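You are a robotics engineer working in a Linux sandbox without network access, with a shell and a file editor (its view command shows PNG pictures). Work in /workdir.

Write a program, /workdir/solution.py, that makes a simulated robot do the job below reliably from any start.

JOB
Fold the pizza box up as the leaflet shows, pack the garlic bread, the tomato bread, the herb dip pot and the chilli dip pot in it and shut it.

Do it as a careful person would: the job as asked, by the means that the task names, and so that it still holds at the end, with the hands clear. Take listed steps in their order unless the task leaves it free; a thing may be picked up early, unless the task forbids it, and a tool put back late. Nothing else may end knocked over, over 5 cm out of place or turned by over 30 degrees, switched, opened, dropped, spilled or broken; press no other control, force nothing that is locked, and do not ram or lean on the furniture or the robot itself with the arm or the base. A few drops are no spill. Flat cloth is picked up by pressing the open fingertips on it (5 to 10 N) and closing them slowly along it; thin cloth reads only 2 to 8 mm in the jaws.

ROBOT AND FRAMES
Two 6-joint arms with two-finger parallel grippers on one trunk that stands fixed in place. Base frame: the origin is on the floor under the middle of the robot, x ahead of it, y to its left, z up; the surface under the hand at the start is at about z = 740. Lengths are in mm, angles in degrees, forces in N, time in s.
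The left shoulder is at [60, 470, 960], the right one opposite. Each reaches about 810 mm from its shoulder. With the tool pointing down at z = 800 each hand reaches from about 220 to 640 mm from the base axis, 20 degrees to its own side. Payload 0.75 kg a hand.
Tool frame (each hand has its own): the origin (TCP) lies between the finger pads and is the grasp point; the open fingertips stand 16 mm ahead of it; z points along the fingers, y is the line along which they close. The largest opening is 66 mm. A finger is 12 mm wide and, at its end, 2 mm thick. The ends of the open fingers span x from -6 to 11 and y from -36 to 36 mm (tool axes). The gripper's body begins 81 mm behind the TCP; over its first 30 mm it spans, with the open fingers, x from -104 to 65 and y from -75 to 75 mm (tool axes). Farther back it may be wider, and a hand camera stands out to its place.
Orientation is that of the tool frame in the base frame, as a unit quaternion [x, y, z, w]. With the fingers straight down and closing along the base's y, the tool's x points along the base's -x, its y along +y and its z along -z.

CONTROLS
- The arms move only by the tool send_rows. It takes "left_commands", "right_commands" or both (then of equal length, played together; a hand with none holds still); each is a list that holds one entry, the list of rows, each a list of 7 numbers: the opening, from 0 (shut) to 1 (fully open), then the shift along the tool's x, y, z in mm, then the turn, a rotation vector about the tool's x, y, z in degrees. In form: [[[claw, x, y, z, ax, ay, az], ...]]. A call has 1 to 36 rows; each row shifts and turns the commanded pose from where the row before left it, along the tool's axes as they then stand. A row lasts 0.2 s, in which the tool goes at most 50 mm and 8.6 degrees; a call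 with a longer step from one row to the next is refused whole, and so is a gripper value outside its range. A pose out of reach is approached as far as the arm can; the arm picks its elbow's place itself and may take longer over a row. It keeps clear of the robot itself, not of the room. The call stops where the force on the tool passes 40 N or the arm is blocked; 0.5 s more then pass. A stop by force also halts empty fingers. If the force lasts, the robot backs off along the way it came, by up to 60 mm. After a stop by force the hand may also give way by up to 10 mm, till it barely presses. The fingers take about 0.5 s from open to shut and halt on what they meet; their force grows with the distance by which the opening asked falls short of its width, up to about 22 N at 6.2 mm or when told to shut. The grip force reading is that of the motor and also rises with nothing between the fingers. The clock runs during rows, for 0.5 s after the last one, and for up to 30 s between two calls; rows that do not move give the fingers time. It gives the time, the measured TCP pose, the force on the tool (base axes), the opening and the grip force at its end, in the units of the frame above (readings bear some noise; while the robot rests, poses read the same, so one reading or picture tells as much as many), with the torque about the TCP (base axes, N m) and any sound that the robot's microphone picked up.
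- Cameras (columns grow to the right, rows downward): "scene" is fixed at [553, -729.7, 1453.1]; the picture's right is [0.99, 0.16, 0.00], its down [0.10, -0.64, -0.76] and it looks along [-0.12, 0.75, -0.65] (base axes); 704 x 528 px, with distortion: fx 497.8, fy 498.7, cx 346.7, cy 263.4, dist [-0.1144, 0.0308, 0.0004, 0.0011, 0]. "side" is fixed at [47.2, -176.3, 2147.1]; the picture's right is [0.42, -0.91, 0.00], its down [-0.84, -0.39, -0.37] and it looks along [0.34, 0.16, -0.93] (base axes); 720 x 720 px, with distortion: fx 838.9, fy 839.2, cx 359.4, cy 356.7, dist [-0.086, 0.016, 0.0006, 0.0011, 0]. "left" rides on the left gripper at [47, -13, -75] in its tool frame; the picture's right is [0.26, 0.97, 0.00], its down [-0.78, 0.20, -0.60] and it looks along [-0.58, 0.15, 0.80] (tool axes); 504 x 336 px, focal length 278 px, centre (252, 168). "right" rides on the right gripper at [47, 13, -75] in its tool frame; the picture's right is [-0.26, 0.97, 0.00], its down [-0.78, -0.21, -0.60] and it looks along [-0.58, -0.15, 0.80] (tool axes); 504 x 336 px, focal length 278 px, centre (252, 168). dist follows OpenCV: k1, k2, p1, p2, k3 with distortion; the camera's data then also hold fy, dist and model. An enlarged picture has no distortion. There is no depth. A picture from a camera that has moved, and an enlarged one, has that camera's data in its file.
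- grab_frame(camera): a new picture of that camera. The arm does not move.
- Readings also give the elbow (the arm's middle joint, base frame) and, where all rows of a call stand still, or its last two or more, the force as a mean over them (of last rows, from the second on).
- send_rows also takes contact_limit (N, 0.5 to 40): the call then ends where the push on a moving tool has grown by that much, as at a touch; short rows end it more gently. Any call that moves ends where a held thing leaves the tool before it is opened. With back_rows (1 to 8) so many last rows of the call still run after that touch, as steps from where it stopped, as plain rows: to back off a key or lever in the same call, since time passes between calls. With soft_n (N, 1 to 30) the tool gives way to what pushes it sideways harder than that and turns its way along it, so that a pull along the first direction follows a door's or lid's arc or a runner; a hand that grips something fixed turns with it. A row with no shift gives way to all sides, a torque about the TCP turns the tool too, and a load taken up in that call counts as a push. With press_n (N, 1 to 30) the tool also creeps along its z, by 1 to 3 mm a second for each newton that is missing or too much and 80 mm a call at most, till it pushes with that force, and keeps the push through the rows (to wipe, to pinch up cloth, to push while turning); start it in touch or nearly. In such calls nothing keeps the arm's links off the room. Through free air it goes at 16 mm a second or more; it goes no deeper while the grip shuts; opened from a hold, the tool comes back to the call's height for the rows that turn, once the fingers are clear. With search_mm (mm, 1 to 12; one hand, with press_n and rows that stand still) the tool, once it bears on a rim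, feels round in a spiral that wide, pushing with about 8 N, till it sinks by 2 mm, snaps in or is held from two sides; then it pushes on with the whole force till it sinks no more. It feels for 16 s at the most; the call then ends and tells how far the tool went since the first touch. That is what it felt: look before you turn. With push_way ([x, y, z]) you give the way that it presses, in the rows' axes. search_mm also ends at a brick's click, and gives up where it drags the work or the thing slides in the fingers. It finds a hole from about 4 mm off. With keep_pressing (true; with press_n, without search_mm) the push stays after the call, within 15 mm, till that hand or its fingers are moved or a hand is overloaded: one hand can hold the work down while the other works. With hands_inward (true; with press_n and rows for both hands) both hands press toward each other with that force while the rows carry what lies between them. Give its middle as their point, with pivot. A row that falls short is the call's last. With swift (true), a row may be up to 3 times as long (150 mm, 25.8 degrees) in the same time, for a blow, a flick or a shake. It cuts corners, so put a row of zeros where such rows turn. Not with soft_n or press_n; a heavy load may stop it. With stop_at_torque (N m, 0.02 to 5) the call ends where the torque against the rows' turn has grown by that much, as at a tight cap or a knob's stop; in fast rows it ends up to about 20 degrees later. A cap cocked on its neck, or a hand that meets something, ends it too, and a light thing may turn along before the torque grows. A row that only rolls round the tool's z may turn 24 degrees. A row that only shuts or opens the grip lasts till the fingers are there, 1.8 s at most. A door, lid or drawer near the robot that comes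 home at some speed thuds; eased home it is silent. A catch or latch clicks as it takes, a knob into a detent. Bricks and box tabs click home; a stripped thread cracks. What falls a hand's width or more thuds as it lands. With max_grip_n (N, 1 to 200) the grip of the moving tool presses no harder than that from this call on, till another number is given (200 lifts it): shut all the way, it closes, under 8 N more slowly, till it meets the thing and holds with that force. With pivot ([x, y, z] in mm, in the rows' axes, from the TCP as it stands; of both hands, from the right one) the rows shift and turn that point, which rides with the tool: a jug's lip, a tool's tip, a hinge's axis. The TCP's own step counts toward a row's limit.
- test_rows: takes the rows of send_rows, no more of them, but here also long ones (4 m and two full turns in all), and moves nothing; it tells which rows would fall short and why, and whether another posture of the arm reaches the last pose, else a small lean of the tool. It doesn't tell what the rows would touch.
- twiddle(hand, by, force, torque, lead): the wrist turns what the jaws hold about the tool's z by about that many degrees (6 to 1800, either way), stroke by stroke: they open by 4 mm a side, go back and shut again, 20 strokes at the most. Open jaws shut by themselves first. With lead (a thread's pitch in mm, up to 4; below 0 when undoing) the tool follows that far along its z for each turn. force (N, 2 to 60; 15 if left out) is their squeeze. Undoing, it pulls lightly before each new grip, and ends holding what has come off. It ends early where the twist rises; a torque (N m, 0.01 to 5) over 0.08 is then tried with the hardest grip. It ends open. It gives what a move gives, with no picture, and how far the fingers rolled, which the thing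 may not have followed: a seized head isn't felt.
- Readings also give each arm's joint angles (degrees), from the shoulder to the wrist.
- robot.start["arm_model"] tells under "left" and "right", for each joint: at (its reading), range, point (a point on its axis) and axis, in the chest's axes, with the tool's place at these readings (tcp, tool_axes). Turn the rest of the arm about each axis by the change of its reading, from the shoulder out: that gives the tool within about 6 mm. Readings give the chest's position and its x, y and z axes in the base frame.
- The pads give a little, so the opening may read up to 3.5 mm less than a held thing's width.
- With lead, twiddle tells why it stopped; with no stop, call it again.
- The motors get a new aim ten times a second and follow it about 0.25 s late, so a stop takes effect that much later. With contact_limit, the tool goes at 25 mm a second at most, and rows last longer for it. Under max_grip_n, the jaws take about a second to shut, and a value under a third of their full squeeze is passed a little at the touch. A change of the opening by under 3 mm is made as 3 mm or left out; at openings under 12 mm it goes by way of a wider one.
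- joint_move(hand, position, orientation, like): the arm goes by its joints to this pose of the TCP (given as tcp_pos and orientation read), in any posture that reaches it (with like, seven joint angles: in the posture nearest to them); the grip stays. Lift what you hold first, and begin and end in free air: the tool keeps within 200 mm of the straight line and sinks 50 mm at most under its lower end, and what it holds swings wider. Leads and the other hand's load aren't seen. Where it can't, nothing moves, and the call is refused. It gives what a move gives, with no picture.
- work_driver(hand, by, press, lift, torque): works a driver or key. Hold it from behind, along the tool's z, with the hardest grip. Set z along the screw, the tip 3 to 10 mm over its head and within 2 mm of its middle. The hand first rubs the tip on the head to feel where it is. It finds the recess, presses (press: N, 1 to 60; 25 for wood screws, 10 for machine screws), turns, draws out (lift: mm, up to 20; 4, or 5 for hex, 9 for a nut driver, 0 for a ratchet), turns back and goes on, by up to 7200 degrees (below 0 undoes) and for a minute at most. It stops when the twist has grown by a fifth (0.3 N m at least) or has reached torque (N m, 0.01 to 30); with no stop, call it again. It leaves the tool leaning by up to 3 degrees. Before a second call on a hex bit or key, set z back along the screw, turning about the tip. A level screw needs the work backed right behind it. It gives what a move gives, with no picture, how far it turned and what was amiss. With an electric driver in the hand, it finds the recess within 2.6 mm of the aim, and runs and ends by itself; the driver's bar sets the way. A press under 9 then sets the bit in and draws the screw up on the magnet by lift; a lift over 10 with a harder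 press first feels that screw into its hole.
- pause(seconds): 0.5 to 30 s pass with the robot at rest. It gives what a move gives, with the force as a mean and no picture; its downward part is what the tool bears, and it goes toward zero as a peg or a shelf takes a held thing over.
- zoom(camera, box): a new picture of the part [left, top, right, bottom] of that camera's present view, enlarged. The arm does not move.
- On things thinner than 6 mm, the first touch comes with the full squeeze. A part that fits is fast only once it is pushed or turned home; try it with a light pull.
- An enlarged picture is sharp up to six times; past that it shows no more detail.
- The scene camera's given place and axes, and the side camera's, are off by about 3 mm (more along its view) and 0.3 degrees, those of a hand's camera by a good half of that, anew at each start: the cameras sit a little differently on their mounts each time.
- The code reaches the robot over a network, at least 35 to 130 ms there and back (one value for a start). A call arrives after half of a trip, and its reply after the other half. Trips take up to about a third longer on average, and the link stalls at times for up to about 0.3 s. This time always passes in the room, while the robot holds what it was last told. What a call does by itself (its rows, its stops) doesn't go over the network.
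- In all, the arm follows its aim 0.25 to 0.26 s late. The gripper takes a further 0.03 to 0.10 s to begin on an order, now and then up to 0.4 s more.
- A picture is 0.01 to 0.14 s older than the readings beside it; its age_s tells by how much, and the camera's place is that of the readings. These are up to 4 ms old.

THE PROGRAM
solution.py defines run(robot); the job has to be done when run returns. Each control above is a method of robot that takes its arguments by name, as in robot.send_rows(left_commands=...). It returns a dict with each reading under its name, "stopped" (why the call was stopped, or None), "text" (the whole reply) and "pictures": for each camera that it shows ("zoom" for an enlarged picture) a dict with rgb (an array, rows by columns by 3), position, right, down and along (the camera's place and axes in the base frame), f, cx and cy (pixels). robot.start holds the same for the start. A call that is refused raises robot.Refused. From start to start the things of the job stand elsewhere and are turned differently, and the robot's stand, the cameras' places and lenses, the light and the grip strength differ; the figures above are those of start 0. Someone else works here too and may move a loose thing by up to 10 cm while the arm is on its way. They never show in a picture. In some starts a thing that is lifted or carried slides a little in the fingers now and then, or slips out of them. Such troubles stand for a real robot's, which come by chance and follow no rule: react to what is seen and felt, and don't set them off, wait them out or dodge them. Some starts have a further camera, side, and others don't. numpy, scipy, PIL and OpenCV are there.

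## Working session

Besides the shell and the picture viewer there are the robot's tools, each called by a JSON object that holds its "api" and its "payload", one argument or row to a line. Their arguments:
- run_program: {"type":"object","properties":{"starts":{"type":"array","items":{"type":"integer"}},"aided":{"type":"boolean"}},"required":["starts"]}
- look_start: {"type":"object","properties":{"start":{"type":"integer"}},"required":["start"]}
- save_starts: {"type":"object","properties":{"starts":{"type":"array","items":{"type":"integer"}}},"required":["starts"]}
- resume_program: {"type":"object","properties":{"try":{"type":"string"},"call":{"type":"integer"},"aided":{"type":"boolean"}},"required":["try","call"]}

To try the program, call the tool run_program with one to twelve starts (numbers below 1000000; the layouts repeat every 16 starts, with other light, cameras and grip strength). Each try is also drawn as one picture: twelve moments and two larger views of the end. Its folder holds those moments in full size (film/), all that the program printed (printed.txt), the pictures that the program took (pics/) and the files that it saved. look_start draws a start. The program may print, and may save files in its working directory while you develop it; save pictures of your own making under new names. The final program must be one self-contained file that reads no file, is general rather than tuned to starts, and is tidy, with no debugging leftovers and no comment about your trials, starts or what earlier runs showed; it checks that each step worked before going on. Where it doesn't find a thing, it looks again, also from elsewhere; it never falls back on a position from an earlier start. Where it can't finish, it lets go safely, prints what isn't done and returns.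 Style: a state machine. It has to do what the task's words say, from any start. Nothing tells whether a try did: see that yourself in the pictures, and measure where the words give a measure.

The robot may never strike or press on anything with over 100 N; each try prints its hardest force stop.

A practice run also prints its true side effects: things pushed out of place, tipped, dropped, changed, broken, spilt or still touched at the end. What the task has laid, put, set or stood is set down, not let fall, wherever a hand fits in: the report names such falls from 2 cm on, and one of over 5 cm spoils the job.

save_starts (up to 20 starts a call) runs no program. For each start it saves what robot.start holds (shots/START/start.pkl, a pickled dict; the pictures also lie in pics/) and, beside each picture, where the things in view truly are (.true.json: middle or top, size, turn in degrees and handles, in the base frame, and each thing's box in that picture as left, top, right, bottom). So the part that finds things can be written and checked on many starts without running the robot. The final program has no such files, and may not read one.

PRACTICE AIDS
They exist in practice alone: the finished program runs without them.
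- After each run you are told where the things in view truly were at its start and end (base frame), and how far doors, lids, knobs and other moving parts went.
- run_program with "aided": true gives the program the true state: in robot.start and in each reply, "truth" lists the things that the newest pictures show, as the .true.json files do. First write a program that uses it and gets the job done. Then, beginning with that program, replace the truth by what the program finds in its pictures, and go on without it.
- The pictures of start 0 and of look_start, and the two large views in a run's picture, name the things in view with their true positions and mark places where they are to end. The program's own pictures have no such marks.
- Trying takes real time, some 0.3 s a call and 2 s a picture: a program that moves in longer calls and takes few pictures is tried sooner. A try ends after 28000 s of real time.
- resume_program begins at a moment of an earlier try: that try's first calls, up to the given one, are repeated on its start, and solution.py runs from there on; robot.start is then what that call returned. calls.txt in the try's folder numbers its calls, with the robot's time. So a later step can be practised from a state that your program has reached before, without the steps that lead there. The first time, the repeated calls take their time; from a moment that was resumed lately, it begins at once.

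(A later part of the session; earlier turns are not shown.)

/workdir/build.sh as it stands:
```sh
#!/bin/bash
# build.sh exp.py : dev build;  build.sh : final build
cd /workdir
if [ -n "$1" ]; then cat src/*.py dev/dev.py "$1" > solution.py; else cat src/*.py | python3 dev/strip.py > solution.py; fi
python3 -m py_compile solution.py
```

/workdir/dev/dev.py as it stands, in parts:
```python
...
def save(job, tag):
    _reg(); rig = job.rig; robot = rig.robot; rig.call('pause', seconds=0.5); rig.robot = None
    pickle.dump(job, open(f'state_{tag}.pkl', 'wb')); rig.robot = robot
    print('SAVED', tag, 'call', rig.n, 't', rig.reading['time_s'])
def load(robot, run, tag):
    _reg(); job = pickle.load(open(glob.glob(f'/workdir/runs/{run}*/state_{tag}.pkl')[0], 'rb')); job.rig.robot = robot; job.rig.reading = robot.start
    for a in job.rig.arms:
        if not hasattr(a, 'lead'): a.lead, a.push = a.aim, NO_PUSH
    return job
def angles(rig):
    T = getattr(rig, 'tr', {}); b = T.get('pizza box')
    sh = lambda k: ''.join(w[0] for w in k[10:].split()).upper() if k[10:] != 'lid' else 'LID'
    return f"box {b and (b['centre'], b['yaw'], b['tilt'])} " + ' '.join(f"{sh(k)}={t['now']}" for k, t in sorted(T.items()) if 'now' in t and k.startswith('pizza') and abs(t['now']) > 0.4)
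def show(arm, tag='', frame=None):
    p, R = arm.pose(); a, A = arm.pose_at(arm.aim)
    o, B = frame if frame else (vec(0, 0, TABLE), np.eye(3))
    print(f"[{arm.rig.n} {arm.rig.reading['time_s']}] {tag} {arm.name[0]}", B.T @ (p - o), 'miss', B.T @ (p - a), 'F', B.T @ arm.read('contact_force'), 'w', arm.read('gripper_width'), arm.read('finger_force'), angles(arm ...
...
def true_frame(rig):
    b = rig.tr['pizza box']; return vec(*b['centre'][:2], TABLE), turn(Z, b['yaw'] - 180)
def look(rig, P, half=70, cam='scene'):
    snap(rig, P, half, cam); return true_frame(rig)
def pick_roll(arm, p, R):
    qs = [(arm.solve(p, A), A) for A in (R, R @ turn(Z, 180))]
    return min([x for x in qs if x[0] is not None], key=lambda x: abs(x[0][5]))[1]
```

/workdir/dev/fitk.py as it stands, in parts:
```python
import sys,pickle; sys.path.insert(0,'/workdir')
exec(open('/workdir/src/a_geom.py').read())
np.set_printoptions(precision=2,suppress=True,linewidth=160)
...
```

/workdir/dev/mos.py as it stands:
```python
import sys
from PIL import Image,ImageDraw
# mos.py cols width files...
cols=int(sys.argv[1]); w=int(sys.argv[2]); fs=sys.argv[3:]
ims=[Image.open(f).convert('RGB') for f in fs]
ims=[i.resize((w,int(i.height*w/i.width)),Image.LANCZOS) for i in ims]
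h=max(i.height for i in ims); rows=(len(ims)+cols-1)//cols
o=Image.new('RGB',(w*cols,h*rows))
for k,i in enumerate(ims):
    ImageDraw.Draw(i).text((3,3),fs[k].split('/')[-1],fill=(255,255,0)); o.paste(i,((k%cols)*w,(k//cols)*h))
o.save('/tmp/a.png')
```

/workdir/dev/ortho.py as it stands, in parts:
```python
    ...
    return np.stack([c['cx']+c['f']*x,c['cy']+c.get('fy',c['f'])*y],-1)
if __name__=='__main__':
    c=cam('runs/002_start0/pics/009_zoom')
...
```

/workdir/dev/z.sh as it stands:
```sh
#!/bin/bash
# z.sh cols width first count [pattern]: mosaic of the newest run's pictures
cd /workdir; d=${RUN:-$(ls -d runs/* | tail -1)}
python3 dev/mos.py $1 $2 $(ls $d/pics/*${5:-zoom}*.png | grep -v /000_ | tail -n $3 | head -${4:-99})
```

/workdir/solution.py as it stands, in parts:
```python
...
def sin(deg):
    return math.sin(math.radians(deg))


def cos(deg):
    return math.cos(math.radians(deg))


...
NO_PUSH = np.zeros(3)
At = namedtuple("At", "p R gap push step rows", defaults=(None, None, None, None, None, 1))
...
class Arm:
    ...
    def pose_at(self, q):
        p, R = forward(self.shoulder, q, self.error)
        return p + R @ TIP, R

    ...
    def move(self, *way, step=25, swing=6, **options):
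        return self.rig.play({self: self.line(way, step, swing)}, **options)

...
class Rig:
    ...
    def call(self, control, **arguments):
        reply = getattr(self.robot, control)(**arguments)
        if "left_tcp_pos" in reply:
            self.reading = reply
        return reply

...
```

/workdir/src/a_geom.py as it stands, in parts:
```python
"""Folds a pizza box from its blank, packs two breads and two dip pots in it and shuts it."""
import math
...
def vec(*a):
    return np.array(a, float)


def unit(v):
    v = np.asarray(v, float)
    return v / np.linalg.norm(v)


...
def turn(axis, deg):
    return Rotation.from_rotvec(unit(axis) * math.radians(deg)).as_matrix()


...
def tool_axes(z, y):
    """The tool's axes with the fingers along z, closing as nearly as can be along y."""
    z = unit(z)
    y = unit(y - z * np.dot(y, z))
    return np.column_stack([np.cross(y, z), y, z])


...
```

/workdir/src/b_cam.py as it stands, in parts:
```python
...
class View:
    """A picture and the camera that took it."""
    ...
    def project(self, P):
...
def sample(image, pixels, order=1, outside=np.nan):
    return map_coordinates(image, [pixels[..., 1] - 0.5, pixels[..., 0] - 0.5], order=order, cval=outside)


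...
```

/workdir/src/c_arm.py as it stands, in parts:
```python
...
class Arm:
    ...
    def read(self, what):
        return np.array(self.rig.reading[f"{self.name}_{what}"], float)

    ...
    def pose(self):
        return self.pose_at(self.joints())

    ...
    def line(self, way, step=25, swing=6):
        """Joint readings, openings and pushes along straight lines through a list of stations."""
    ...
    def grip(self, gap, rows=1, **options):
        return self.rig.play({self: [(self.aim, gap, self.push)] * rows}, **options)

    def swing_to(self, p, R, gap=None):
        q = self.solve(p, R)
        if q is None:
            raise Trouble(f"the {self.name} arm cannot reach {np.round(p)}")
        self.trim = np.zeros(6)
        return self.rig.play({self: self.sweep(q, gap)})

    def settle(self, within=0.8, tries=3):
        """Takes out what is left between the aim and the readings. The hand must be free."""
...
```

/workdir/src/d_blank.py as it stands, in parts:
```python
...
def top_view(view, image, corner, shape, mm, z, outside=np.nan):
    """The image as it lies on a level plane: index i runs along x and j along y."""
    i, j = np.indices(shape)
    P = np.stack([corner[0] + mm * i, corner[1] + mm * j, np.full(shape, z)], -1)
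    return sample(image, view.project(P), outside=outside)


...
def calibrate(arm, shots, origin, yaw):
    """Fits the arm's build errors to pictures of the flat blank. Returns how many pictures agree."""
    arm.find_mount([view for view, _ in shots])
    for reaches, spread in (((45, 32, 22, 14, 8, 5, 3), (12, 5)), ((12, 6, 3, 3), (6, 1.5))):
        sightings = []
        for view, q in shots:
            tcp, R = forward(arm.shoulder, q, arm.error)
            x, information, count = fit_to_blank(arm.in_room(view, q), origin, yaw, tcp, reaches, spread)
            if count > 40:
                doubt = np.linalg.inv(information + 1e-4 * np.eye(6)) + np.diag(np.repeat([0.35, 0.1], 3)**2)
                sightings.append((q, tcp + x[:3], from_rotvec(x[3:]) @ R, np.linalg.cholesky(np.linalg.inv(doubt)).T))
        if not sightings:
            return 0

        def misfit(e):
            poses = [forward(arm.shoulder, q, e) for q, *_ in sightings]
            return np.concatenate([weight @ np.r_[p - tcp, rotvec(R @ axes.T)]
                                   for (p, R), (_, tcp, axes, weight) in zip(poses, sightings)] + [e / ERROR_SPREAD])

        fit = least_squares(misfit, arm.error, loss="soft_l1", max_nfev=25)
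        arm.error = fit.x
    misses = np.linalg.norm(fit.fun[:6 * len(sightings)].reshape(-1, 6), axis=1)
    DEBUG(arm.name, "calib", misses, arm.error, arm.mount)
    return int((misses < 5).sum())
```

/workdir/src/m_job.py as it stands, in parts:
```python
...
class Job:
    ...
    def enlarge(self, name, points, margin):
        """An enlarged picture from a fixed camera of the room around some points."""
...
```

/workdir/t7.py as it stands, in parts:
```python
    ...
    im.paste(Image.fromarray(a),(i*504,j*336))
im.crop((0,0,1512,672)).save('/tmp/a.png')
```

```bash
cd /workdir; cat > dev/lay.py <<'E'
import json,glob,pickle,numpy as np,cv2
exec(open('/workdir/src/a_geom.py').read()); exec(open('/workdir/src/b_cam.py').read()); exec(open('/workdir/src/d_blank.py').read())
def truth(n):
    T={}
    for f in glob.glob(f'/workdir/shots/{n}/pics/*.true.json'):
        d=json.load(open(f))
        for t in (d if isinstance(d,list) else d['things']): T.setdefault(t['name'],t)
    return T
if __name__=='__main__':
  ims=[]
  for n in range(16):
    T=truth(n); b=T['pizza box']; O=vec(*b['centre']); B=turn(Z,b['yaw']-180)
    S=pickle.load(open(f'/workdir/shots/{n}/start.pkl','rb'))
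    print(n,O[:2],(b['yaw'])%360-180,[(k[:4],np.round((vec(*T[k]['centre'])-O)@B)[:2].tolist()) for k in ('herb dip pot','chilli dip pot','garlic bread','tomato bread') if k in T])
    v=View(S['pictures']['side'])
    im=np.stack([top_view(v,v.rgb[...,c].astype(np.float32),vec(150,-450),(220,340),3.0,740,0) for c in range(3)],-1)[::-1,::-1].astype(np.uint8).copy()
    for s in (470,-470): cv2.circle(im,(int(340-(s+450)/3),int(220-(60-150)/3)),int(595/3),(255,0,0),1)
    cv2.putText(im,str(n),(5,20),0,0.7,(255,255,0),2); ims.append(im)
  cv2.imwrite('/tmp/a.png',np.vstack([np.hstack(ims[i*4:i*4+4]) for i in range(4)])[...,::-1])
E
python3 dev/lay.py
```

```text
0 [421.  93.] -10.0 [('herb', [138.0, -381.0]), ('chil', [269.0, -360.0]), ('garl', [77.0, 275.0]), ('toma', [186.0, 378.0])]
1 [366.  99.] -7.0 [('herb', [132.0, -401.0]), ('chil', [314.0, -246.0]), ('garl', [-113.0, 367.0]), ('toma', [134.0, 426.0])]
2 [411. 154.] -21.0 [('herb', [152.0, -424.0]), ('chil', [322.0, -345.0]), ('garl', [-60.0, 311.0]), ('toma', [148.0, 341.0])]
3 [485. 182.] 4.0 [('herb', [-123.0, -471.0]), ('chil', [131.0, -377.0]), ('garl', [-114.0, 308.0]), ('toma', [172.0, 280.0])]
4 [422.  91.] -5.0 [('herb', [138.0, -392.0]), ('chil', [255.0, -325.0]), ('garl', [-110.0, 248.0]), ('toma', [22.0, 290.0])]
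5 [481. 116.] 1.0 [('herb', [52.0, -426.0]), ('chil', [206.0, -370.0]), ('garl', [-18.0, 318.0]), ('toma', [116.0, 281.0])]
6 [474.  84.] -25.0 [('herb', [262.0, -144.0]), ('chil', [311.0, -228.0]), ('garl', [-181.0, 247.0]), ('toma', [13.0, 320.0])]
7 [488. 145.] -9.0 [('herb', [35.0, -445.0]), ('chil', [168.0, -400.0]), ('garl', [-185.0, 235.0]), ('toma', [90.0, 349.0])]
8 [446. 170.] 4.0 [('herb', [40.0, -475.0]), ('chil', [209.0, -426.0]), ('garl', [183.0, 220.0]), ('toma', [226.0, 321.0])]
9 [387. 186.] -5.0 [('herb', [-16.0, -483.0]), ('chil', [277.0, -443.0]), ('garl', [-48.0, 283.0]), ('toma', [158.0, 304.0])]
10 [397. 153.] 5.0 [('herb', [-90.0, -435.0]), ('chil', [194.0, -472.0]), ('garl', [67.0, 352.0]), ('toma', [274.0, 229.0])]
11 [455. 139.] -3.0 [('herb', [90.0, -438.0]), ('chil', [250.0, -282.0]), ('garl', [20.0, 285.0]), ('toma', [152.0, 358.0])]
12 [445. 136.] 1.0 [('herb', [79.0, -449.0]), ('chil', [245.0, -430.0]), ('garl', [28.0, 280.0]), ('toma', [239.0, 282.0])]
13 [445.  60.] -33.0 [('herb', [192.0, -295.0]), ('chil', [351.0, -186.0]), ('garl', [-206.0, 233.0]), ('toma', [-114.0, 313.0])]
14 [455. 100.] -17.0 [('herb', [155.0, -349.0]), ('chil', [318.0, -275.0]), ('garl', [-78.0, 302.0]), ('toma', [39.0, 423.0])]
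15 [447. 134.] 4.0 [('herb', [-25.0, -445.0]), ('chil', [193.0, -311.0]), ('garl', [39.0, 297.0]), ('toma', [217.0, 311.0])]
```

View /tmp/a.png

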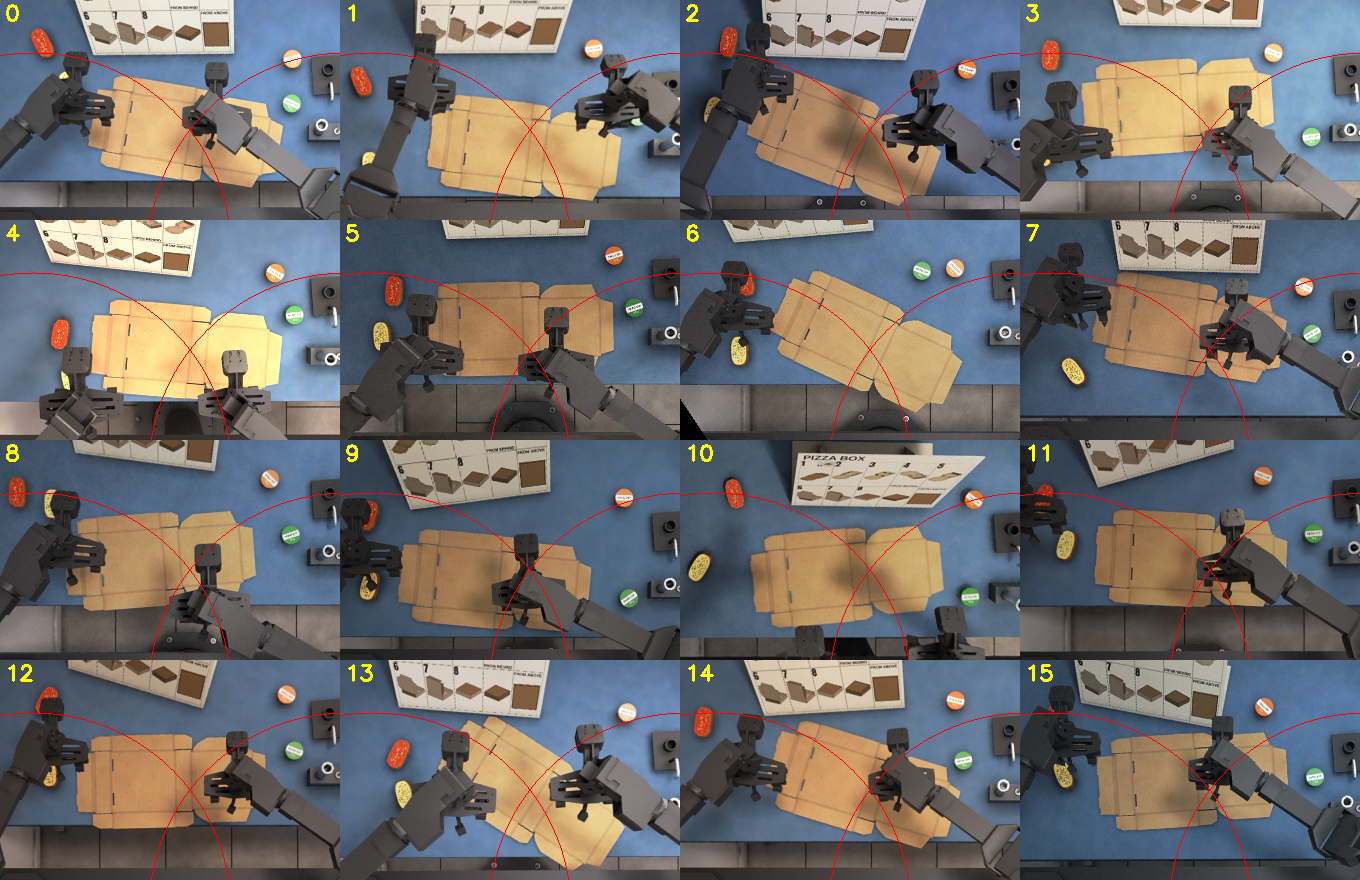

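```bash
cd /workdir; cat > exp/e4.py <<'E'
def run(robot):
    job=load(robot,'009','cal'); rig=job.rig
    A=job.right; cam=job.fixed['scene']; out=[]
    P=vec(430,-330,930)
    for k,(what,gap) in enumerate((('x',66),('y',66),('x',0))):
        d=unit(P+vec(0,0,80)-cam.p)   # line of sight
        z=unit(-Z-d*np.dot(-Z,d))
        R=tool_axes(z,np.cross(z,d)) if what=='x' else tool_axes(z,d)
        R=pick_roll(A,P+z*80+vec(0,0,80),R)
        A.swing_to(P+z*80+vec(0,0,80),R,gap); A.grip(gap,3)
        p,R=A.pose()
        v=job.enlarge('scene',np.array([p-R[:,2]*110]),130)
        a=0 if what=='y' else 1
        g=np.arange(-130,130,0.5); h=np.arange(-260,20,0.5)
        Q=p+g[None,:,None]*R[:,a]+h[:,None,None]*R[:,2]
        im=np.stack([sample(v.rgb[...,c].astype(np.float32),v.project(Q),outside=0) for c in range(3)],-1)
        im=(255*(im/255)**0.55).astype(np.uint8).copy()
        for t in range(-120,130,20): cv2.line(im,((t+130)*2,0),((t+130)*2,560),(255,0,0) if t else (0,255,0),1); cv2.putText(im,str(t),((t+130)*2-12,555),0,0.35,(0,0,255))
        for t in range(-240,10,20): cv2.line(im,(0,(t+260)*2),(520,(t+260)*2),(255,0,0) if t else (0,255,0),1); cv2.putText(im,str(t),(0,(t+260)*2),0,0.35,(0,0,255))
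        out.append(im)
    Image.fromarray(np.hstack(out)).save('/tmp/a.png')
    Image.fromarray(np.hstack(out)).save('hand.png')
E
./build.sh exp/e4.py
```

```text
(no output)
```

{"api": "resume_program", "payload": {
  "try": "009_start0",
  "call": 42
}}

```text
start 0: the program ran to its end; ended at 77 s after 9 calls; force stops 0; side effects: none; picture: runs/013_start0/film.png
truly, at the start (base frame, mm): pizza box middle [421.0, 93.0, 741.0], turned 170.0 degrees; garlic bread middle [545.0, 350.0, 750.0], turned -57.0 degrees; pizza box inside top [421.0, 91.0, 743.0], turned 170.0 degrees; tomato bread middle [670.0, 433.0, 750.0], turned -63.0 degrees; herb dip pot middle [491.0, -306.0, 751.0], turned -114.0 degrees; chilli dip pot middle [623.0, -308.0, 751.0], turned -76.0 degrees; pizza box right front ear middle [328.0, 233.0, 741.0], turned to -0.0 degrees (shut 90.0, open 0.0); pizza box front wall middle [441.0, 212.0, 741.0], turned to -0.0 degrees (shut 90.0, open 0.0); pizza box wall top middle [446.0, 239.0, 741.0], turned to -0.0 degrees (shut 90.0, open 0.0); pizza box inner wall middle [450.0, 265.0, 741.0], turned to 0.0 degrees (shut 90.0, open 0.0); pizza box right side middle [307.0, 112.0, 741.0], turned to 0.0 degrees (shut 90.0, open 0.0); pizza box lid middle [382.0, -140.0, 741.0], turned to 0.0 degrees (shut 90.0, open 0.0); pizza box right lid wing middle [277.0, -126.0, 741.0], turned to 0.0 degrees (shut 90.0, open 0.0); pizza box back wall middle [401.0, -26.0, 741.0], turned to -0.0 degrees (shut 90.0, open 0.0); pizza box right back ear middle [287.0, -7.0, 741.0], turned to 0.0 degrees (shut 90.0, open 0.0); pizza box lid flap middle [364.0, -250.0, 741.0], turned to 0.0 degrees (shut 90.0, open 0.0)
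truly, at the end (base frame, mm): pizza box middle [421.0, 93.0, 741.0], turned 170.0 degrees; garlic bread middle [545.0, 350.0, 750.0], turned -57.0 degrees; pizza box inside top [421.0, 91.0, 743.0], turned 170.0 degrees; tomato bread middle [670.0, 433.0, 750.0], turned -63.0 degrees; herb dip pot middle [491.0, -306.0, 751.0], turned -114.0 degrees; chilli dip pot middle [623.0, -308.0, 751.0], turned -76.0 degrees; pump barrel middle [405.0, -382.0, 794.0], turned -90.0 degrees; pump plunger middle [405.0, -438.0, 811.0], turned -90.0 degrees; pump barrel middle [405.0, -492.0, 794.0], turned -90.0 degrees; pump plunger middle [405.0, -548.0, 811.0], turned -90.0 degrees; pump lid middle [561.0, -416.0, 768.0], turned -86.0 degrees; pizza box lid flap middle [364.0, -250.0, 741.0], turned to 0.0 degrees (shut 90.0, open 0.0); sauce jar middle [570.0, -545.0, 780.0], turned -93.0 degrees; pizza box left lid wing middle [486.0, -161.0, 741.0], turned to 0.0 degrees (shut 90.0, open 0.0); pizza box lid middle [382.0, -140.0, 741.0], turned to 0.0 degrees (shut 90.0, open 0.0); pizza box right front ear middle [328.0, 233.0, 741.0], turned to -0.0 degrees (shut 90.0, open 0.0)
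truly, parts that move: pizza box right front ear turns from 90 (shut) to 0 (open) degrees: -0 at the start, -0 to -0 on the way, -0 at the end; pizza box front wall turns from 90 (shut) to 0 (open) degrees: -0 at the start, -0 to -0 on the way, -0 at the end; pizza box wall top turns from 90 (shut) to 0 (open) degrees: -0 at the start, -0 to -0 on the way, -0 at the end; pizza box inner wall turns from 90 (shut) to 0 (open) degrees: 0 at the start, 0 to 0 on the way, 0 at the end; pizza box right side turns from 90 (shut) to 0 (open) degrees: 0 at the start, 0 to 0 on the way, 0 at the end; pizza box lid turns from 90 (shut) to 0 (open) degrees: 0 at the start, 0 to 0 on the way, 0 at the end; pizza box right lid wing turns from 90 (shut) to 0 (open) degrees: 0 at the start, 0 to 0 on the way, 0 at the end; pizza box back wall turns from 90 (shut) to 0 (open) degrees: -0 at the start, -0 to -0 on the way, -0 at the end
```

View /workdir/runs/013_start0/hand.png

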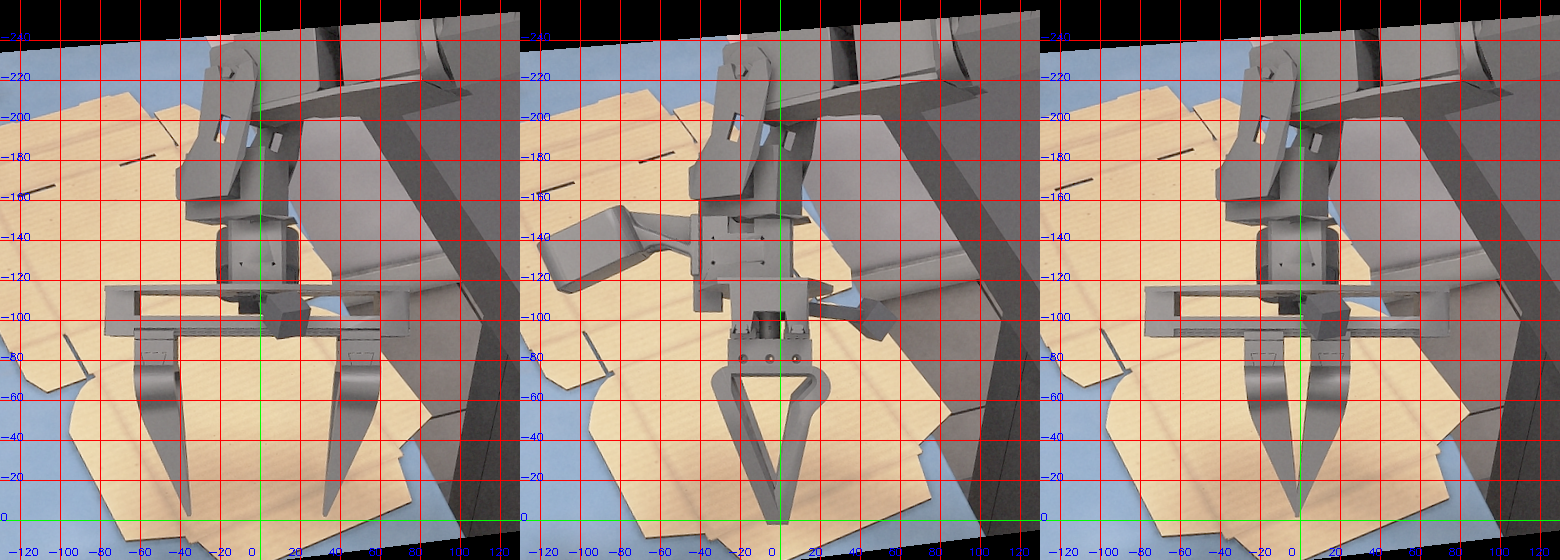

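```bash
cd /workdir; cat > exp/lib.py <<'E'
class Fr:
    def __init__(s, O, B): s.O, s.B = O, B; s.U, s.V = B[:,0], B[:,1]
    def P(s, u, v, z): return s.O + s.B @ vec(u, v, z)
    def D(s, u, v, z): return s.B @ vec(u, v, z)
    def __iter__(s): return iter((s.O, s.B))
def axes(housing, lean=None):
    """fingers down, the housing toward a level direction; the wrist leans by a vector of degrees"""
    R = tool_axes(-Z, np.cross(Z, housing))
    if lean is not None and np.linalg.norm(lean) > 0: R = turn(np.cross(Z, lean), np.linalg.norm(lean)) @ R
    return R
def hold(arm, f, u, v, R, P=15, gap=50):
    arm.swing_to(f.P(u, v, 70), R, gap)
    arm.move(At(f.P(u, v, 8)), At(f.P(u, v, 3), step=3), At(push=-P * Z))
def leave(arm, up=70):
    arm.move(At(push=NO_PUSH), At(arm.pose_at(arm.aim)[0] + Z * up))
def raise_wall(job, arm, f, hinge, out, L, R, end, N=7, gap=66, r_end=34, dbg=True):
    off = -np.sign(R[:,1] @ out) * R[:,1] * (gap / 2 + .5)
    def pt(r, a): return hinge + out * (r * cos(a) + 1.5 * sin(a)) + Z * (r * sin(a) - 1.5 * cos(a))
    arm.swing_to(pt(L + 5, 0) + off + 60 * Z, R, gap)
    arm.move(At(pt(L + 5, 0) + off + 6 * Z), At(pt(L + 5, 0) + off, step=3), At(push=-3 * Z))
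    show(arm, 'down', f)
    arm.move(At(pt(L, 0) + off, step=3), At(push=-1 * Z - N * out))
    show(arm, 'edge', f)
    way = []
    for a in np.arange(10, end + 1, 10):
        k = np.clip((a - 30) / 40, 0, 1)
        way.append(At(pt(L + (r_end - L) * k, a) + off, push=-N * (1 - k) * (out * cos(a) + Z * sin(a))))
    arm.move(*way)
    look(job.rig, hinge, 130); show(arm, f'at{end}', f)
    arm.move(At(pt(r_end + 5, end - 25) + off), At(pt(r_end + 5, end - 45) + off), At(pt(r_end + 50, end - 45) + off))
    look(job.rig, hinge, 130); show(arm, 'off', f)
E
cat > build.sh <<'E'
#!/bin/bash
# build.sh exp.py : dev build;  build.sh : final build
cd /workdir
if [ -n "$1" ]; then cat src/*.py dev/dev.py "$@" > solution.py; else cat src/*.py | python3 dev/strip.py > solution.py; fi
python3 -m py_compile solution.py
E
cat > exp/e5.py <<'E'
def run(robot):
    job=load(robot,'009','cal'); rig=job.rig
    L,Rt=job.left,job.right; f=Fr(*true_frame(rig)); U,V=f.U,f.V
    hold(Rt,f,0,-65,axes(-V,-22*V)); show(Rt,'hold',f); print(np.degrees(Rt.aim))
    raise_wall(job,L,f,f.P(-91.5,35,1.5),-U,48,axes(V,-8*U),120); print(np.degrees(L.aim))
    raise_wall(job,L,f,f.P(91.5,35,1.5),U,48,axes(V,5*U+15*V),140); print(np.degrees(L.aim))
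    show(Rt,'hold',f); rig.call('pause',seconds=10); look(rig,f.O,180); show(Rt,'hold',f)
    save(job,'walls')
E
./build.sh exp/lib.py exp/e5.py
```

```text
(no output)
```

{"api": "resume_program", "payload": {
  "try": "009_start0",
  "call": 42,
  "aided": true
}}

```text
start 0: the program ran to its end; ended at 101 s after 19 calls; force stops 0; side effects: pizza is still touched; picture: runs/014_start0/film.png
truly, at the start (base frame, mm): pizza box middle [421.0, 93.0, 741.0], turned 170.0 degrees; garlic bread middle [545.0, 350.0, 750.0], turned -57.0 degrees; pizza box inside top [421.0, 91.0, 743.0], turned 170.0 degrees; tomato bread middle [670.0, 433.0, 750.0], turned -63.0 degrees; herb dip pot middle [491.0, -306.0, 751.0], turned -114.0 degrees; chilli dip pot middle [623.0, -308.0, 751.0], turned -76.0 degrees; pizza box right front ear middle [328.0, 233.0, 741.0], turned to -0.0 degrees (shut 90.0, open 0.0); pizza box front wall middle [441.0, 212.0, 741.0], turned to -0.0 degrees (shut 90.0, open 0.0); pizza box wall top middle [446.0, 239.0, 741.0], turned to -0.0 degrees (shut 90.0, open 0.0); pizza box inner wall middle [450.0, 265.0, 741.0], turned to 0.0 degrees (shut 90.0, open 0.0); pizza box right side middle [307.0, 112.0, 741.0], turned to 0.0 degrees (shut 90.0, open 0.0); pizza box lid middle [382.0, -140.0, 741.0], turned to 0.0 degrees (shut 90.0, open 0.0); pizza box right lid wing middle [277.0, -126.0, 741.0], turned to 0.0 degrees (shut 90.0, open 0.0); pizza box back wall middle [401.0, -26.0, 741.0], turned to -0.0 degrees (shut 90.0, open 0.0); pizza box right back ear middle [287.0, -7.0, 741.0], turned to 0.0 degrees (shut 90.0, open 0.0); pizza box lid flap middle [364.0, -250.0, 741.0], turned to 0.0 degrees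 (shut 90.0, open 0.0)
truly, at the end (base frame, mm): pizza box middle [416.0, 95.0, 741.0], turned 172.0 degrees; garlic bread middle [545.0, 350.0, 750.0], turned -57.0 degrees; pizza box inside top [416.0, 93.0, 743.0], turned 172.0 degrees; tomato bread middle [670.0, 433.0, 750.0], turned -63.0 degrees; herb dip pot middle [491.0, -306.0, 751.0], turned -114.0 degrees; chilli dip pot middle [623.0, -308.0, 751.0], turned -76.0 degrees; pizza box back wall middle [399.0, -25.0, 741.0], turned to 0.1 degrees (shut 90.0, open 0.0); pizza box right back ear middle [285.0, -8.0, 742.0], turned to 0.1 degrees (shut 90.0, open 0.0); pizza box left back ear middle [514.0, -40.0, 742.0], turned to 0.1 degrees (shut 90.0, open 0.0); pizza box left side middle [531.0, 79.0, 742.0], turned to 0.0 degrees (shut 90.0, open 0.0); pizza box right side middle [301.0, 111.0, 742.0], turned to 0.1 degrees (shut 90.0, open 0.0); pizza box front wall middle [433.0, 214.0, 742.0], turned to -0.0 degrees (shut 90.0, open 0.0); pizza box left front ear middle [547.0, 200.0, 742.0], turned to 0.0 degrees (shut 90.0, open 0.0); pizza box lid middle [383.0, -139.0, 742.0], turned to -0.1 degrees (shut 90.0, open 0.0); pizza box wall top middle [436.0, 242.0, 742.0], turned to -0.0 degrees (shut 90.0, open 0.0); pizza box inner wall middle [440.0, 268.0, 742.0], turned to -0.0 degrees (shut 90.0, open 0.0)
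truly, parts that move: pizza box right front ear turns from 90 (shut) to 0 (open) degrees: -0 at the start, -0 to -0 on the way, -0 at the end; pizza box front wall turns from 90 (shut) to 0 (open) degrees: -0 at the start, -0 to -0 on the way, -0 at the end; pizza box wall top turns from 90 (shut) to 0 (open) degrees: -0 at the start, -0 to -0 on the way, -0 at the end; pizza box inner wall turns from 90 (shut) to 0 (open) degrees: 0 at the start, 0 to 0 on the way, -0 at the end; pizza box right side turns from 90 (shut) to 0 (open) degrees: 0 at the start, 0 to 0.1 on the way, 0.1 at the end; pizza box lid turns from 90 (shut) to 0 (open) degrees: 0 at the start, -0.1 to 0 on the way, -0.1 at the end; pizza box right lid wing turns from 90 (shut) to 0 (open) degrees: 0 at the start, 0 to 0 on the way, 0 at the end; pizza box back wall turns from 90 (shut) to 0 (open) degrees: -0 at the start, -0 to 0.1 on the way, 0.1 at the end
[44 68.3] hold r [ -2.4 -65.5   3.1] miss [-2.4 -0.5  0.1] F [ 2.4  3.6 18.9] w 49.8 0.1 box ([421.0, 93.0, 741.0], 170.0, 0) 
[ 50.2  50.5  71.4  20.9  37.8 135.7]
[46 73.5] down l [-114.5   36.9    2.2] miss [-3.1  1.9 -2.5] F [0.3 0.9 5.2] w 65.8 0.1 box ([421.0, 93.0, 741.0], 170.0, 0) 
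[47 74.7] edge l [-95.8  37.3   8. ] miss [10.6  2.3  3.4] F [ 1.  -0.9 -3. ] w 66.1 0.1 box ([421.0, 93.0, 741.0], 170.0, 0) 
[49 77.6] at120 l [-43.6  34.7  36.5] miss [-1.  -0.3  0.2] F [-4.9  3.5  1.6] w 66.1 0.2 box ([421.0, 93.0, 741.0], 170.0, 0) 
[51 79.1] off l [-82.6  36.   88.6] miss [-1.   1.   1.7] F [ 3.9 -3.2 -1.7] w 66.1 0.1 box ([421.0, 93.0, 741.0], 170.0, 0) 
[ -52.5   21.7  104.     8.4   48.2 -139.4]
[53 83.2] down l [113.6  38.5   2.8] miss [ 2.4  3.1 -0.1] F [ 3.  -1.3  5.7] w 66.1 0.0 box ([421.0, 93.0, 741.0], 170.0, 0) 
[54 84.5] edge l [109.1  38.9   2.6] miss [ 3.   3.5 -0.2] F [6.1 0.3 3.3] w 66.1 0.5 box ([421.0, 93.0, 741.0], 170.0, 0) 
[56 87.9] at140 l [32.3 36.4 26.9] miss [-0.8  1.  -0.5] F [ 7.9 -3.9 -2.6] w 66.1 0.0 box ([416.0, 95.0, 741.0], 172.0, 0) 
[58 89.4] off l [50.8 36.6 86.8] miss [-1.5  1.2 -1.4] F [ 0.4  0.9 -3. ] w 66.1 0.0 box ([416.0, 95.0, 741.0], 172.0, 0) 
[ -34.5   43.7   65.6  -15.5   69.3 -111.3]
[58 89.4] hold r [ -5.6 -64.9   2.9] miss [-5.6  0.1 -0.1] F [ 1.1  2.4 19.5] w 50.1 0.3 box ([416.0, 95.0, 741.0], 172.0, 0) 
[60 100.0] hold r [ -5.6 -64.9   2.9] miss [-5.6  0.1 -0.1] F [ 1.2  2.2 18.2] w 50.1 0.3 box ([416.0, 95.0, 741.0], 172.0, 0) 
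SAVED walls call 61 t 101.2
```

```bash
cd /workdir; cat > exp/e6.py <<'E'
def run(robot):
    job=load(robot,'009','cal'); rig=job.rig
    L=job.left; f=Fr(*true_frame(rig))
    def ang():
        rig.call('grab_frame',camera='left'); return rig.tr['pizza box right side']['now']
    for N,P,tilt in ((5,25,2.6),(8,25,2.6),(12,25,2.6),(20,25,2.6),(8,12,2.6),(10,25,6),(10,25,0)):
        U,V=f.U,f.V
        R=axes(-V,-tilt*U)
        L.swing_to(f.P(-108,0,30),R,66)
        p0=f.P(-108,0,0.5)
        L.move(At(f.P(-108,0,6)),At(p0,step=4),At(push=-P*Z))
        L.grip(45,rows=1,max_grip_n=N)
        w=float(L.read('gripper_width')); piv=p0+U*w/2
        out=[f"N{N} P{P} t{tilt} w{w} f{L.read('finger_force')} z{L.pose()[0][2]-740:.1f}"]
        for a in (8,16,24,24,24):
            L.move(At(piv+turn(V,a)@(p0-piv),turn(V,a)@R),swing=8.4); t=ang(); out.append(f"| {t} w{L.read('gripper_width')} f{L.read('finger_force')} F{L.read('contact_force')[2]:.0f}")
            if L.read('gripper_width')<47: break
        print(*out)
        L.grip(66,rows=1); leave(L,40); f=Fr(*look(rig,f.P(-90,0,0),150)); print('   ',angles(rig))
E
./build.sh exp/lib.py exp/e6.py
```

```text
(no output)
```

{"api": "resume_program", "payload": {
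  "try": "009_start0",
  "call": 42,
  "aided": true
}}

```text
start 0: the program ran to its end; ended at 176 s after 92 calls; force stops 0; side effects: none; picture: runs/015_start0/film.png
truly, at the start (base frame, mm): pizza box middle [421.0, 93.0, 741.0], turned 170.0 degrees; garlic bread middle [545.0, 350.0, 750.0], turned -57.0 degrees; pizza box inside top [421.0, 91.0, 743.0], turned 170.0 degrees; tomato bread middle [670.0, 433.0, 750.0], turned -63.0 degrees; herb dip pot middle [491.0, -306.0, 751.0], turned -114.0 degrees; chilli dip pot middle [623.0, -308.0, 751.0], turned -76.0 degrees; pizza box right front ear middle [328.0, 233.0, 741.0], turned to -0.0 degrees (shut 90.0, open 0.0); pizza box front wall middle [441.0, 212.0, 741.0], turned to -0.0 degrees (shut 90.0, open 0.0); pizza box wall top middle [446.0, 239.0, 741.0], turned to -0.0 degrees (shut 90.0, open 0.0); pizza box inner wall middle [450.0, 265.0, 741.0], turned to 0.0 degrees (shut 90.0, open 0.0); pizza box right side middle [307.0, 112.0, 741.0], turned to 0.0 degrees (shut 90.0, open 0.0); pizza box lid middle [382.0, -140.0, 741.0], turned to 0.0 degrees (shut 90.0, open 0.0); pizza box right lid wing middle [277.0, -126.0, 741.0], turned to 0.0 degrees (shut 90.0, open 0.0); pizza box back wall middle [401.0, -26.0, 741.0], turned to -0.0 degrees (shut 90.0, open 0.0); pizza box right back ear middle [287.0, -7.0, 741.0], turned to 0.0 degrees (shut 90.0, open 0.0); pizza box lid flap middle [364.0, -250.0, 741.0], turned to 0.0 degrees (shut 90.0, open 0.0)
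truly, at the end (base frame, mm): pizza box middle [434.0, 81.0, 742.0], turned 170.0 degrees; garlic bread middle [545.0, 350.0, 750.0], turned -57.0 degrees; pizza box inside top [434.0, 80.0, 743.0], turned 170.0 degrees; tomato bread middle [670.0, 433.0, 750.0], turned -63.0 degrees; herb dip pot middle [491.0, -306.0, 751.0], turned -114.0 degrees; chilli dip pot middle [623.0, -308.0, 751.0], turned -76.0 degrees; pizza box right side middle [322.0, 102.0, 751.0], turned to 23.1 degrees (shut 90.0, open 0.0); pizza box right back ear middle [301.0, -17.0, 751.0], turned to 0.1 degrees (shut 90.0, open 0.0); pizza box right front ear middle [344.0, 222.0, 751.0], turned to -0.1 degrees (shut 90.0, open 0.0); pizza box back wall middle [412.0, -38.0, 742.0], turned to -0.0 degrees (shut 90.0, open 0.0); pizza box front wall middle [456.0, 200.0, 742.0], turned to 0.2 degrees (shut 90.0, open 0.0); pizza box wall top middle [461.0, 227.0, 742.0], turned to -0.0 degrees (shut 90.0, open 0.0); pizza box inner wall middle [465.0, 254.0, 742.0], turned to -0.0 degrees (shut 90.0, open 0.0); pizza box left side middle [548.0, 61.0, 742.0], turned to 0.1 degrees (shut 90.0, open 0.0); pump barrel middle [405.0, -492.0, 794.0], turned -90.0 degrees; pizza box right lid wing middle [287.0, -135.0, 742.0], turned to 0.1 degrees (shut 90.0, open 0.0)
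truly, parts that move: pizza box right front ear turns from 90 (shut) to 0 (open) degrees: -0 at the start, -0.1 to -0 on the way, -0.1 at the end; pizza box front wall turns from 90 (shut) to 0 (open) degrees: -0 at the start, -0 to 0.6 on the way, 0.2 at the end; pizza box wall top turns from 90 (shut) to 0 (open) degrees: -0 at the start, -0 to -0 on the way, -0 at the end; pizza box inner wall turns from 90 (shut) to 0 (open) degrees: 0 at the start, 0 to 0 on the way, -0 at the end; pizza box right side turns from 90 (shut) to 0 (open) degrees: 0 at the start, 0 to 47.9 on the way, 23.1 at the end; pizza box lid turns from 90 (shut) to 0 (open) degrees: 0 at the start, 0 to 0 on the way, 0 at the end; pizza box right lid wing turns from 90 (shut) to 0 (open) degrees: 0 at the start, 0 to 0.1 on the way, 0.1 at the end; pizza box back wall turns from 90 (shut) to 0 (open) degrees: -0 at the start, -0 to 0.3 on the way, -0 at the end
N5 P25 t2.6 w65.0 f4.1 z-1.5 | 0.1 w51.8 f0.9 F20 | 0.1 w46.5 f0.3 F20
    box ([421.0, 93.0, 742.0], 170.0, 0) 
N8 P25 t2.6 w65.0 f6.6 z-1.2 | 0.3 w47.0 f1.2 F18 | 0.3 w44.2 f0.9 F16
    box ([421.0, 91.0, 742.0], 170.0, 0) 
N12 P25 t2.6 w60.8 f10.7 z-1.3 | 10.5 w60.2 f10.1 F22 | 20.8 w59.4 f10.3 F24 | 31.1 w58.5 f11.1 F23 | 31.1 w58.5 f10.7 F23 | 31.1 w58.5 f10.9 F24
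    box ([422.0, 90.0, 742.0], 170.0, 0) RS=11.5
N20 P25 t2.6 w53.2 f18.8 z-1.1 | 22.8 w50.4 f11.0 F25 | 31.4 w49.8 f9.8 F23 | 40.6 w49.0 f7.8 F23 | 40.7 w49.0 f7.6 F22 | 40.8 w49.0 f7.4 F22
    box ([426.0, 87.0, 742.0], 170.0, 0) RS=17.0
N8 P12 t2.6 w56.3 f6.4 z-1.0 | 27.8 w54.9 f6.8 F11 | 37.9 w53.5 f6.6 F13 | 47.3 w50.7 f5.0 F10 | 44.7 w47.0 f4.5 F10 | 44.6 w47.0 f4.5 F10
    box ([433.0, 83.0, 741.0], 170.0, 0) RS=20.7
N10 P25 t6 w47.0 f4.0 z-0.7 | 13.7 w44.0 f0.0 F26
    box ([432.0, 82.0, 741.0], 170.0, 0) RS=16.1
N10 P25 t0 w60.5 f8.5 z-0.2 | 27.0 w59.4 f8.6 F23 | 38.0 w57.7 f8.9 F21 | 47.9 w53.5 f8.6 F23 | 47.9 w53.5 f9.1 F24 | 47.9 w53.5 f8.6 F24
    box ([434.0, 81.0, 742.0], 170.0, 0) RS=23.1
```

```bash
cd /workdir; cat >> exp/lib.py <<'E'
def pry(job, arm, edge, out, R, roll=48):
    ax = np.cross(out, Z)
    R = turn(ax, -2.6) @ R
    p0 = edge - out * 29 + Z * 0.5
    arm.swing_to(p0 + 60 * Z, R, 66)
    arm.move(At(p0 + 7 * Z)); arm.settle()
    arm.move(At(p0, step=4), At(push=-12 * Z))
    arm.grip(45, rows=1, max_grip_n=12)
    w = float(arm.read('gripper_width')); piv = p0 - out * w / 2
    arm.move(At(push=-24 * Z), *[At(piv + turn(ax, a) @ (p0 - piv), turn(ax, a) @ R) for a in np.linspace(0, roll, 7)[1:]], swing=8.4)
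    print('pry', w, arm.read('gripper_width'), arm.read('finger_force'))
    arm.move(At(push=-8*Z), At(gap=66, rows=2), max_grip_n=200)
    p, R = arm.pose_at(arm.aim)
    arm.move(At(push=NO_PUSH), At(p - R[:, 2] * 25 + 30 * Z))
def push_over(job, arm, f, hinge, out, L, R, start, end, gap=66, r_end=32):
    off = -np.sign(R[:,1] @ out) * R[:,1] * (gap / 2 + .5)
    def pt(r, a, t=1.5): return hinge + out * (r * cos(a) + t * sin(a)) + Z * (r * sin(a) - t * cos(a))
    sink = min(14, L * sin(start) - 5)
    arm.swing_to(pt(L + 10, start) + off + 50 * Z, R, gap)
    way = [At(pt(L, start) + 10 * out + off - sink * Z), At(pt(L, start) + off - sink * Z)]
    for a in np.linspace(start, 80, 6)[1:]:
        way.append(At(pt(L - 3, a) + off - sink * Z))
    for a in np.linspace(90, end, 8):
        way.append(At(pt(r_end, a, 1.5 + 2 * max(0, -cos(a))) + off))
    arm.move(*way)
    look(job.rig, hinge, 130); show(arm, f'at{end}', f)
    arm.move(*[At(pt(r_end + 3, a) + off) for a in np.linspace(end, 70, 6)[1:]], At(pt(r_end + 50, 75) + off))
    f = Fr(*look(job.rig, hinge, 130)); show(arm, 'off', f)
    return f
E
cat > exp/e5.py <<'E'
def run(robot):
    job=load(robot,'009','cal'); rig=job.rig
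    L,Rt=job.left,job.right; f=Fr(*true_frame(rig))
    hold(Rt,f,0,-65,axes(-f.V,-22*f.V),gap=40); show(Rt,'hold',f)
    for s,end in ((-1,150),(1,170)):
        pry(job,L,f.P(s*139.5,35,0),s*f.U,axes(f.V)); f=Fr(*look(rig,f.P(s*90,0,0),130)); show(L,'pried',f)
        f=push_over(job,L,f,f.P(s*91.5,35,1.5),s*f.U,48,axes(f.V,(-12*f.U if s<0 else 4*f.U+10*f.V)),28,end)
    rig.call('pause',seconds=15); look(rig,f.O,180); show(Rt,'hold',f)
    save(job,'walls')
E
./build.sh exp/lib.py exp/e5.py
```

```text
(no output)
```

{"api": "resume_program", "payload": {
  "try": "009_start0",
  "call": 42,
  "aided": true
}}

```text
start 0: the program crashed; ended at 97 s after 18 calls; force stops 0; side effects: pizza is still touched; picture: runs/016_start0/film.png
truly, at the start (base frame, mm): pizza box middle [421.0, 93.0, 741.0], turned 170.0 degrees; garlic bread middle [545.0, 350.0, 750.0], turned -57.0 degrees; pizza box inside top [421.0, 91.0, 743.0], turned 170.0 degrees; tomato bread middle [670.0, 433.0, 750.0], turned -63.0 degrees; herb dip pot middle [491.0, -306.0, 751.0], turned -114.0 degrees; chilli dip pot middle [623.0, -308.0, 751.0], turned -76.0 degrees; pizza box right front ear middle [328.0, 233.0, 741.0], turned to -0.0 degrees (shut 90.0, open 0.0); pizza box front wall middle [441.0, 212.0, 741.0], turned to -0.0 degrees (shut 90.0, open 0.0); pizza box wall top middle [446.0, 239.0, 741.0], turned to -0.0 degrees (shut 90.0, open 0.0); pizza box inner wall middle [450.0, 265.0, 741.0], turned to 0.0 degrees (shut 90.0, open 0.0); pizza box right side middle [307.0, 112.0, 741.0], turned to 0.0 degrees (shut 90.0, open 0.0); pizza box lid middle [382.0, -140.0, 741.0], turned to 0.0 degrees (shut 90.0, open 0.0); pizza box right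 lid wing middle [277.0, -126.0, 741.0], turned to 0.0 degrees (shut 90.0, open 0.0); pizza box back wall middle [401.0, -26.0, 741.0], turned to -0.0 degrees (shut 90.0, open 0.0); pizza box right back ear middle [287.0, -7.0, 741.0], turned to 0.0 degrees (shut 90.0, open 0.0); pizza box lid flap middle [364.0, -250.0, 741.0], turned to 0.0 degrees (shut 90.0, open 0.0)
truly, at the end (base frame, mm): pizza box middle [432.0, 87.0, 741.0], turned 168.0 degrees; garlic bread middle [545.0, 350.0, 750.0], turned -57.0 degrees; pizza box inside top [431.0, 86.0, 743.0], turned 168.0 degrees; tomato bread middle [670.0, 433.0, 750.0], turned -63.0 degrees; herb dip pot middle [491.0, -306.0, 751.0], turned -114.0 degrees; chilli dip pot middle [623.0, -308.0, 751.0], turned -76.0 degrees; pizza box back wall middle [407.0, -31.0, 742.0], turned to 0.6 degrees (shut 90.0, open 0.0); pizza box right side middle [320.0, 111.0, 750.0], turned to 20.9 degrees (shut 90.0, open 0.0); pizza box right back ear middle [295.0, -6.0, 750.0], turned to -0.7 degrees (shut 90.0, open 0.0); pizza box left back ear middle [520.0, -54.0, 742.0], turned to 0.3 degrees (shut 90.0, open 0.0); pizza box right front ear middle [346.0, 231.0, 750.0], turned to -0.6 degrees (shut 90.0, open 0.0); pizza box left side middle [545.0, 63.0, 742.0], turned to 0.1 degrees (shut 90.0, open 0.0); pizza box lid middle [382.0, -144.0, 742.0], turned to -0.7 degrees (shut 90.0, open 0.0); pizza box front wall middle [457.0, 205.0, 742.0], turned to 0.6 degrees (shut 90.0, open 0.0); pizza box wall top middle [463.0, 232.0, 742.0], turned to -0.3 degrees (shut 90.0, open 0.0); pizza box right lid wing middle [278.0, -125.0, 742.0], turned to 0.1 degrees (shut 90.0, open 0.0)
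truly, parts that move: pizza box right front ear turns from 90 (shut) to 0 (open) degrees: -0 at the start, -0.7 to -0 on the way, -0.6 at the end; pizza box front wall turns from 90 (shut) to 0 (open) degrees: -0 at the start, -0 to 0.6 on the way, 0.6 at the end; pizza box wall top turns from 90 (shut) to 0 (open) degrees: -0 at the start, -0.3 to -0 on the way, -0.3 at the end; pizza box inner wall turns from 90 (shut) to 0 (open) degrees: 0 at the start, -0.3 to 0 on the way, -0.3 at the end; pizza box right side turns from 90 (shut) to 0 (open) degrees: 0 at the start, 0 to 50.4 on the way, 20.9 at the end; pizza box lid turns from 90 (shut) to 0 (open) degrees: 0 at the start, -0.7 to 0 on the way, -0.7 at the end; pizza box right lid wing turns from 90 (shut) to 0 (open) degrees: 0 at the start, 0 to 0.1 on the way, 0.1 at the end; pizza box back wall turns from 90 (shut) to 0 (open) degrees: -0 at the start, -0 to 14.3 on the way, 0.6 at the end
[44 68.3] hold r [ -2.9 -65.3   3.1] miss [-2.9 -0.3  0.1] F [ 0.5  2.  17.1] w 39.8 0.1 box ([421.0, 93.0, 741.0], 170.0, 0) 
pry 49.6 47.3 8.9
[55 88.5] pried l [-109.2   35.9   58.1] miss [-13.5  -0.1  -8.4] F [-6.4  2.2 -9.1] w 65.8 0.0 box ([430.0, 87.0, 765.0], 168.0, 14) BW=14.3 LBE=13.5 RBE=12.9 RS=16.3
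[58 95.2] at150 l [-32.5  34.6  28.7] miss [ 0.2 -0.4  1.4] F [-4.4  1.8  1.7] w 65.8 0.1 box ([432.0, 87.0, 741.0], 168.0, 0) BW=0.6 FW=0.6 LID=-0.7 RBE=-0.7 RFE=-0.6 RS=20.9
[60 97.3] off l [-83.2  35.3  91.7] miss [0.2 0.7 4.4] F [ 1.1 -0.4 -3. ] w 65.8 0.0 box ([432.0, 87.0, 741.0], 168.0, 0) BW=0.6 FW=0.6 LID=-0.7 RBE=-0.7 RFE=-0.6 RS=20.9
Traceback (most recent call last):
  File "solution.py", line 716, in run
    pry(job,L,f.P(s*139.5,35,0),s*f.U,axes(f.V)); f=Fr(*look(rig,f.P(s*90,0,0),130)); show(L,'pried',f)
    ~~~^^^^^^^^^^^^^^^^^^^^^^^^^^^^^^^^^^^^^^^^^
  File "solution.py", line 686, in pry
    arm.swing_to(p0 + 60 * Z, R, 66)
    ~~~~~~~~~~~~^^^^^^^^^^^^^^^^^^^^
  File "solution.py", line 341, in swing_to
    raise Trouble(f"the {self.name} arm cannot reach {np.round(p)}")
devmod.Trouble: the left arm cannot reach [547.  98. 800.]
```

```bash
cd /workdir; cat runs/016_start0/calls.txt | tail -18; dev/z.sh 3 480 3
```

```text
43 66.3 s send_rows
44 68.3 s send_rows
45 71.5 s send_rows
46 72.7 s send_rows
47 73.7 s send_rows
48 74.5 s send_rows
49 75.3 s send_rows
50 76.7 s send_rows
51 82.3 s send_rows
52 85.0 s send_rows
53 87.0 s send_rows
54 88.5 s send_rows
55 88.6 s zoom
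56 91.2 s send_rows
57 95.2 s send_rows
58 95.3 s zoom
59 97.3 s send_rows
60 97.4 s zoom
```

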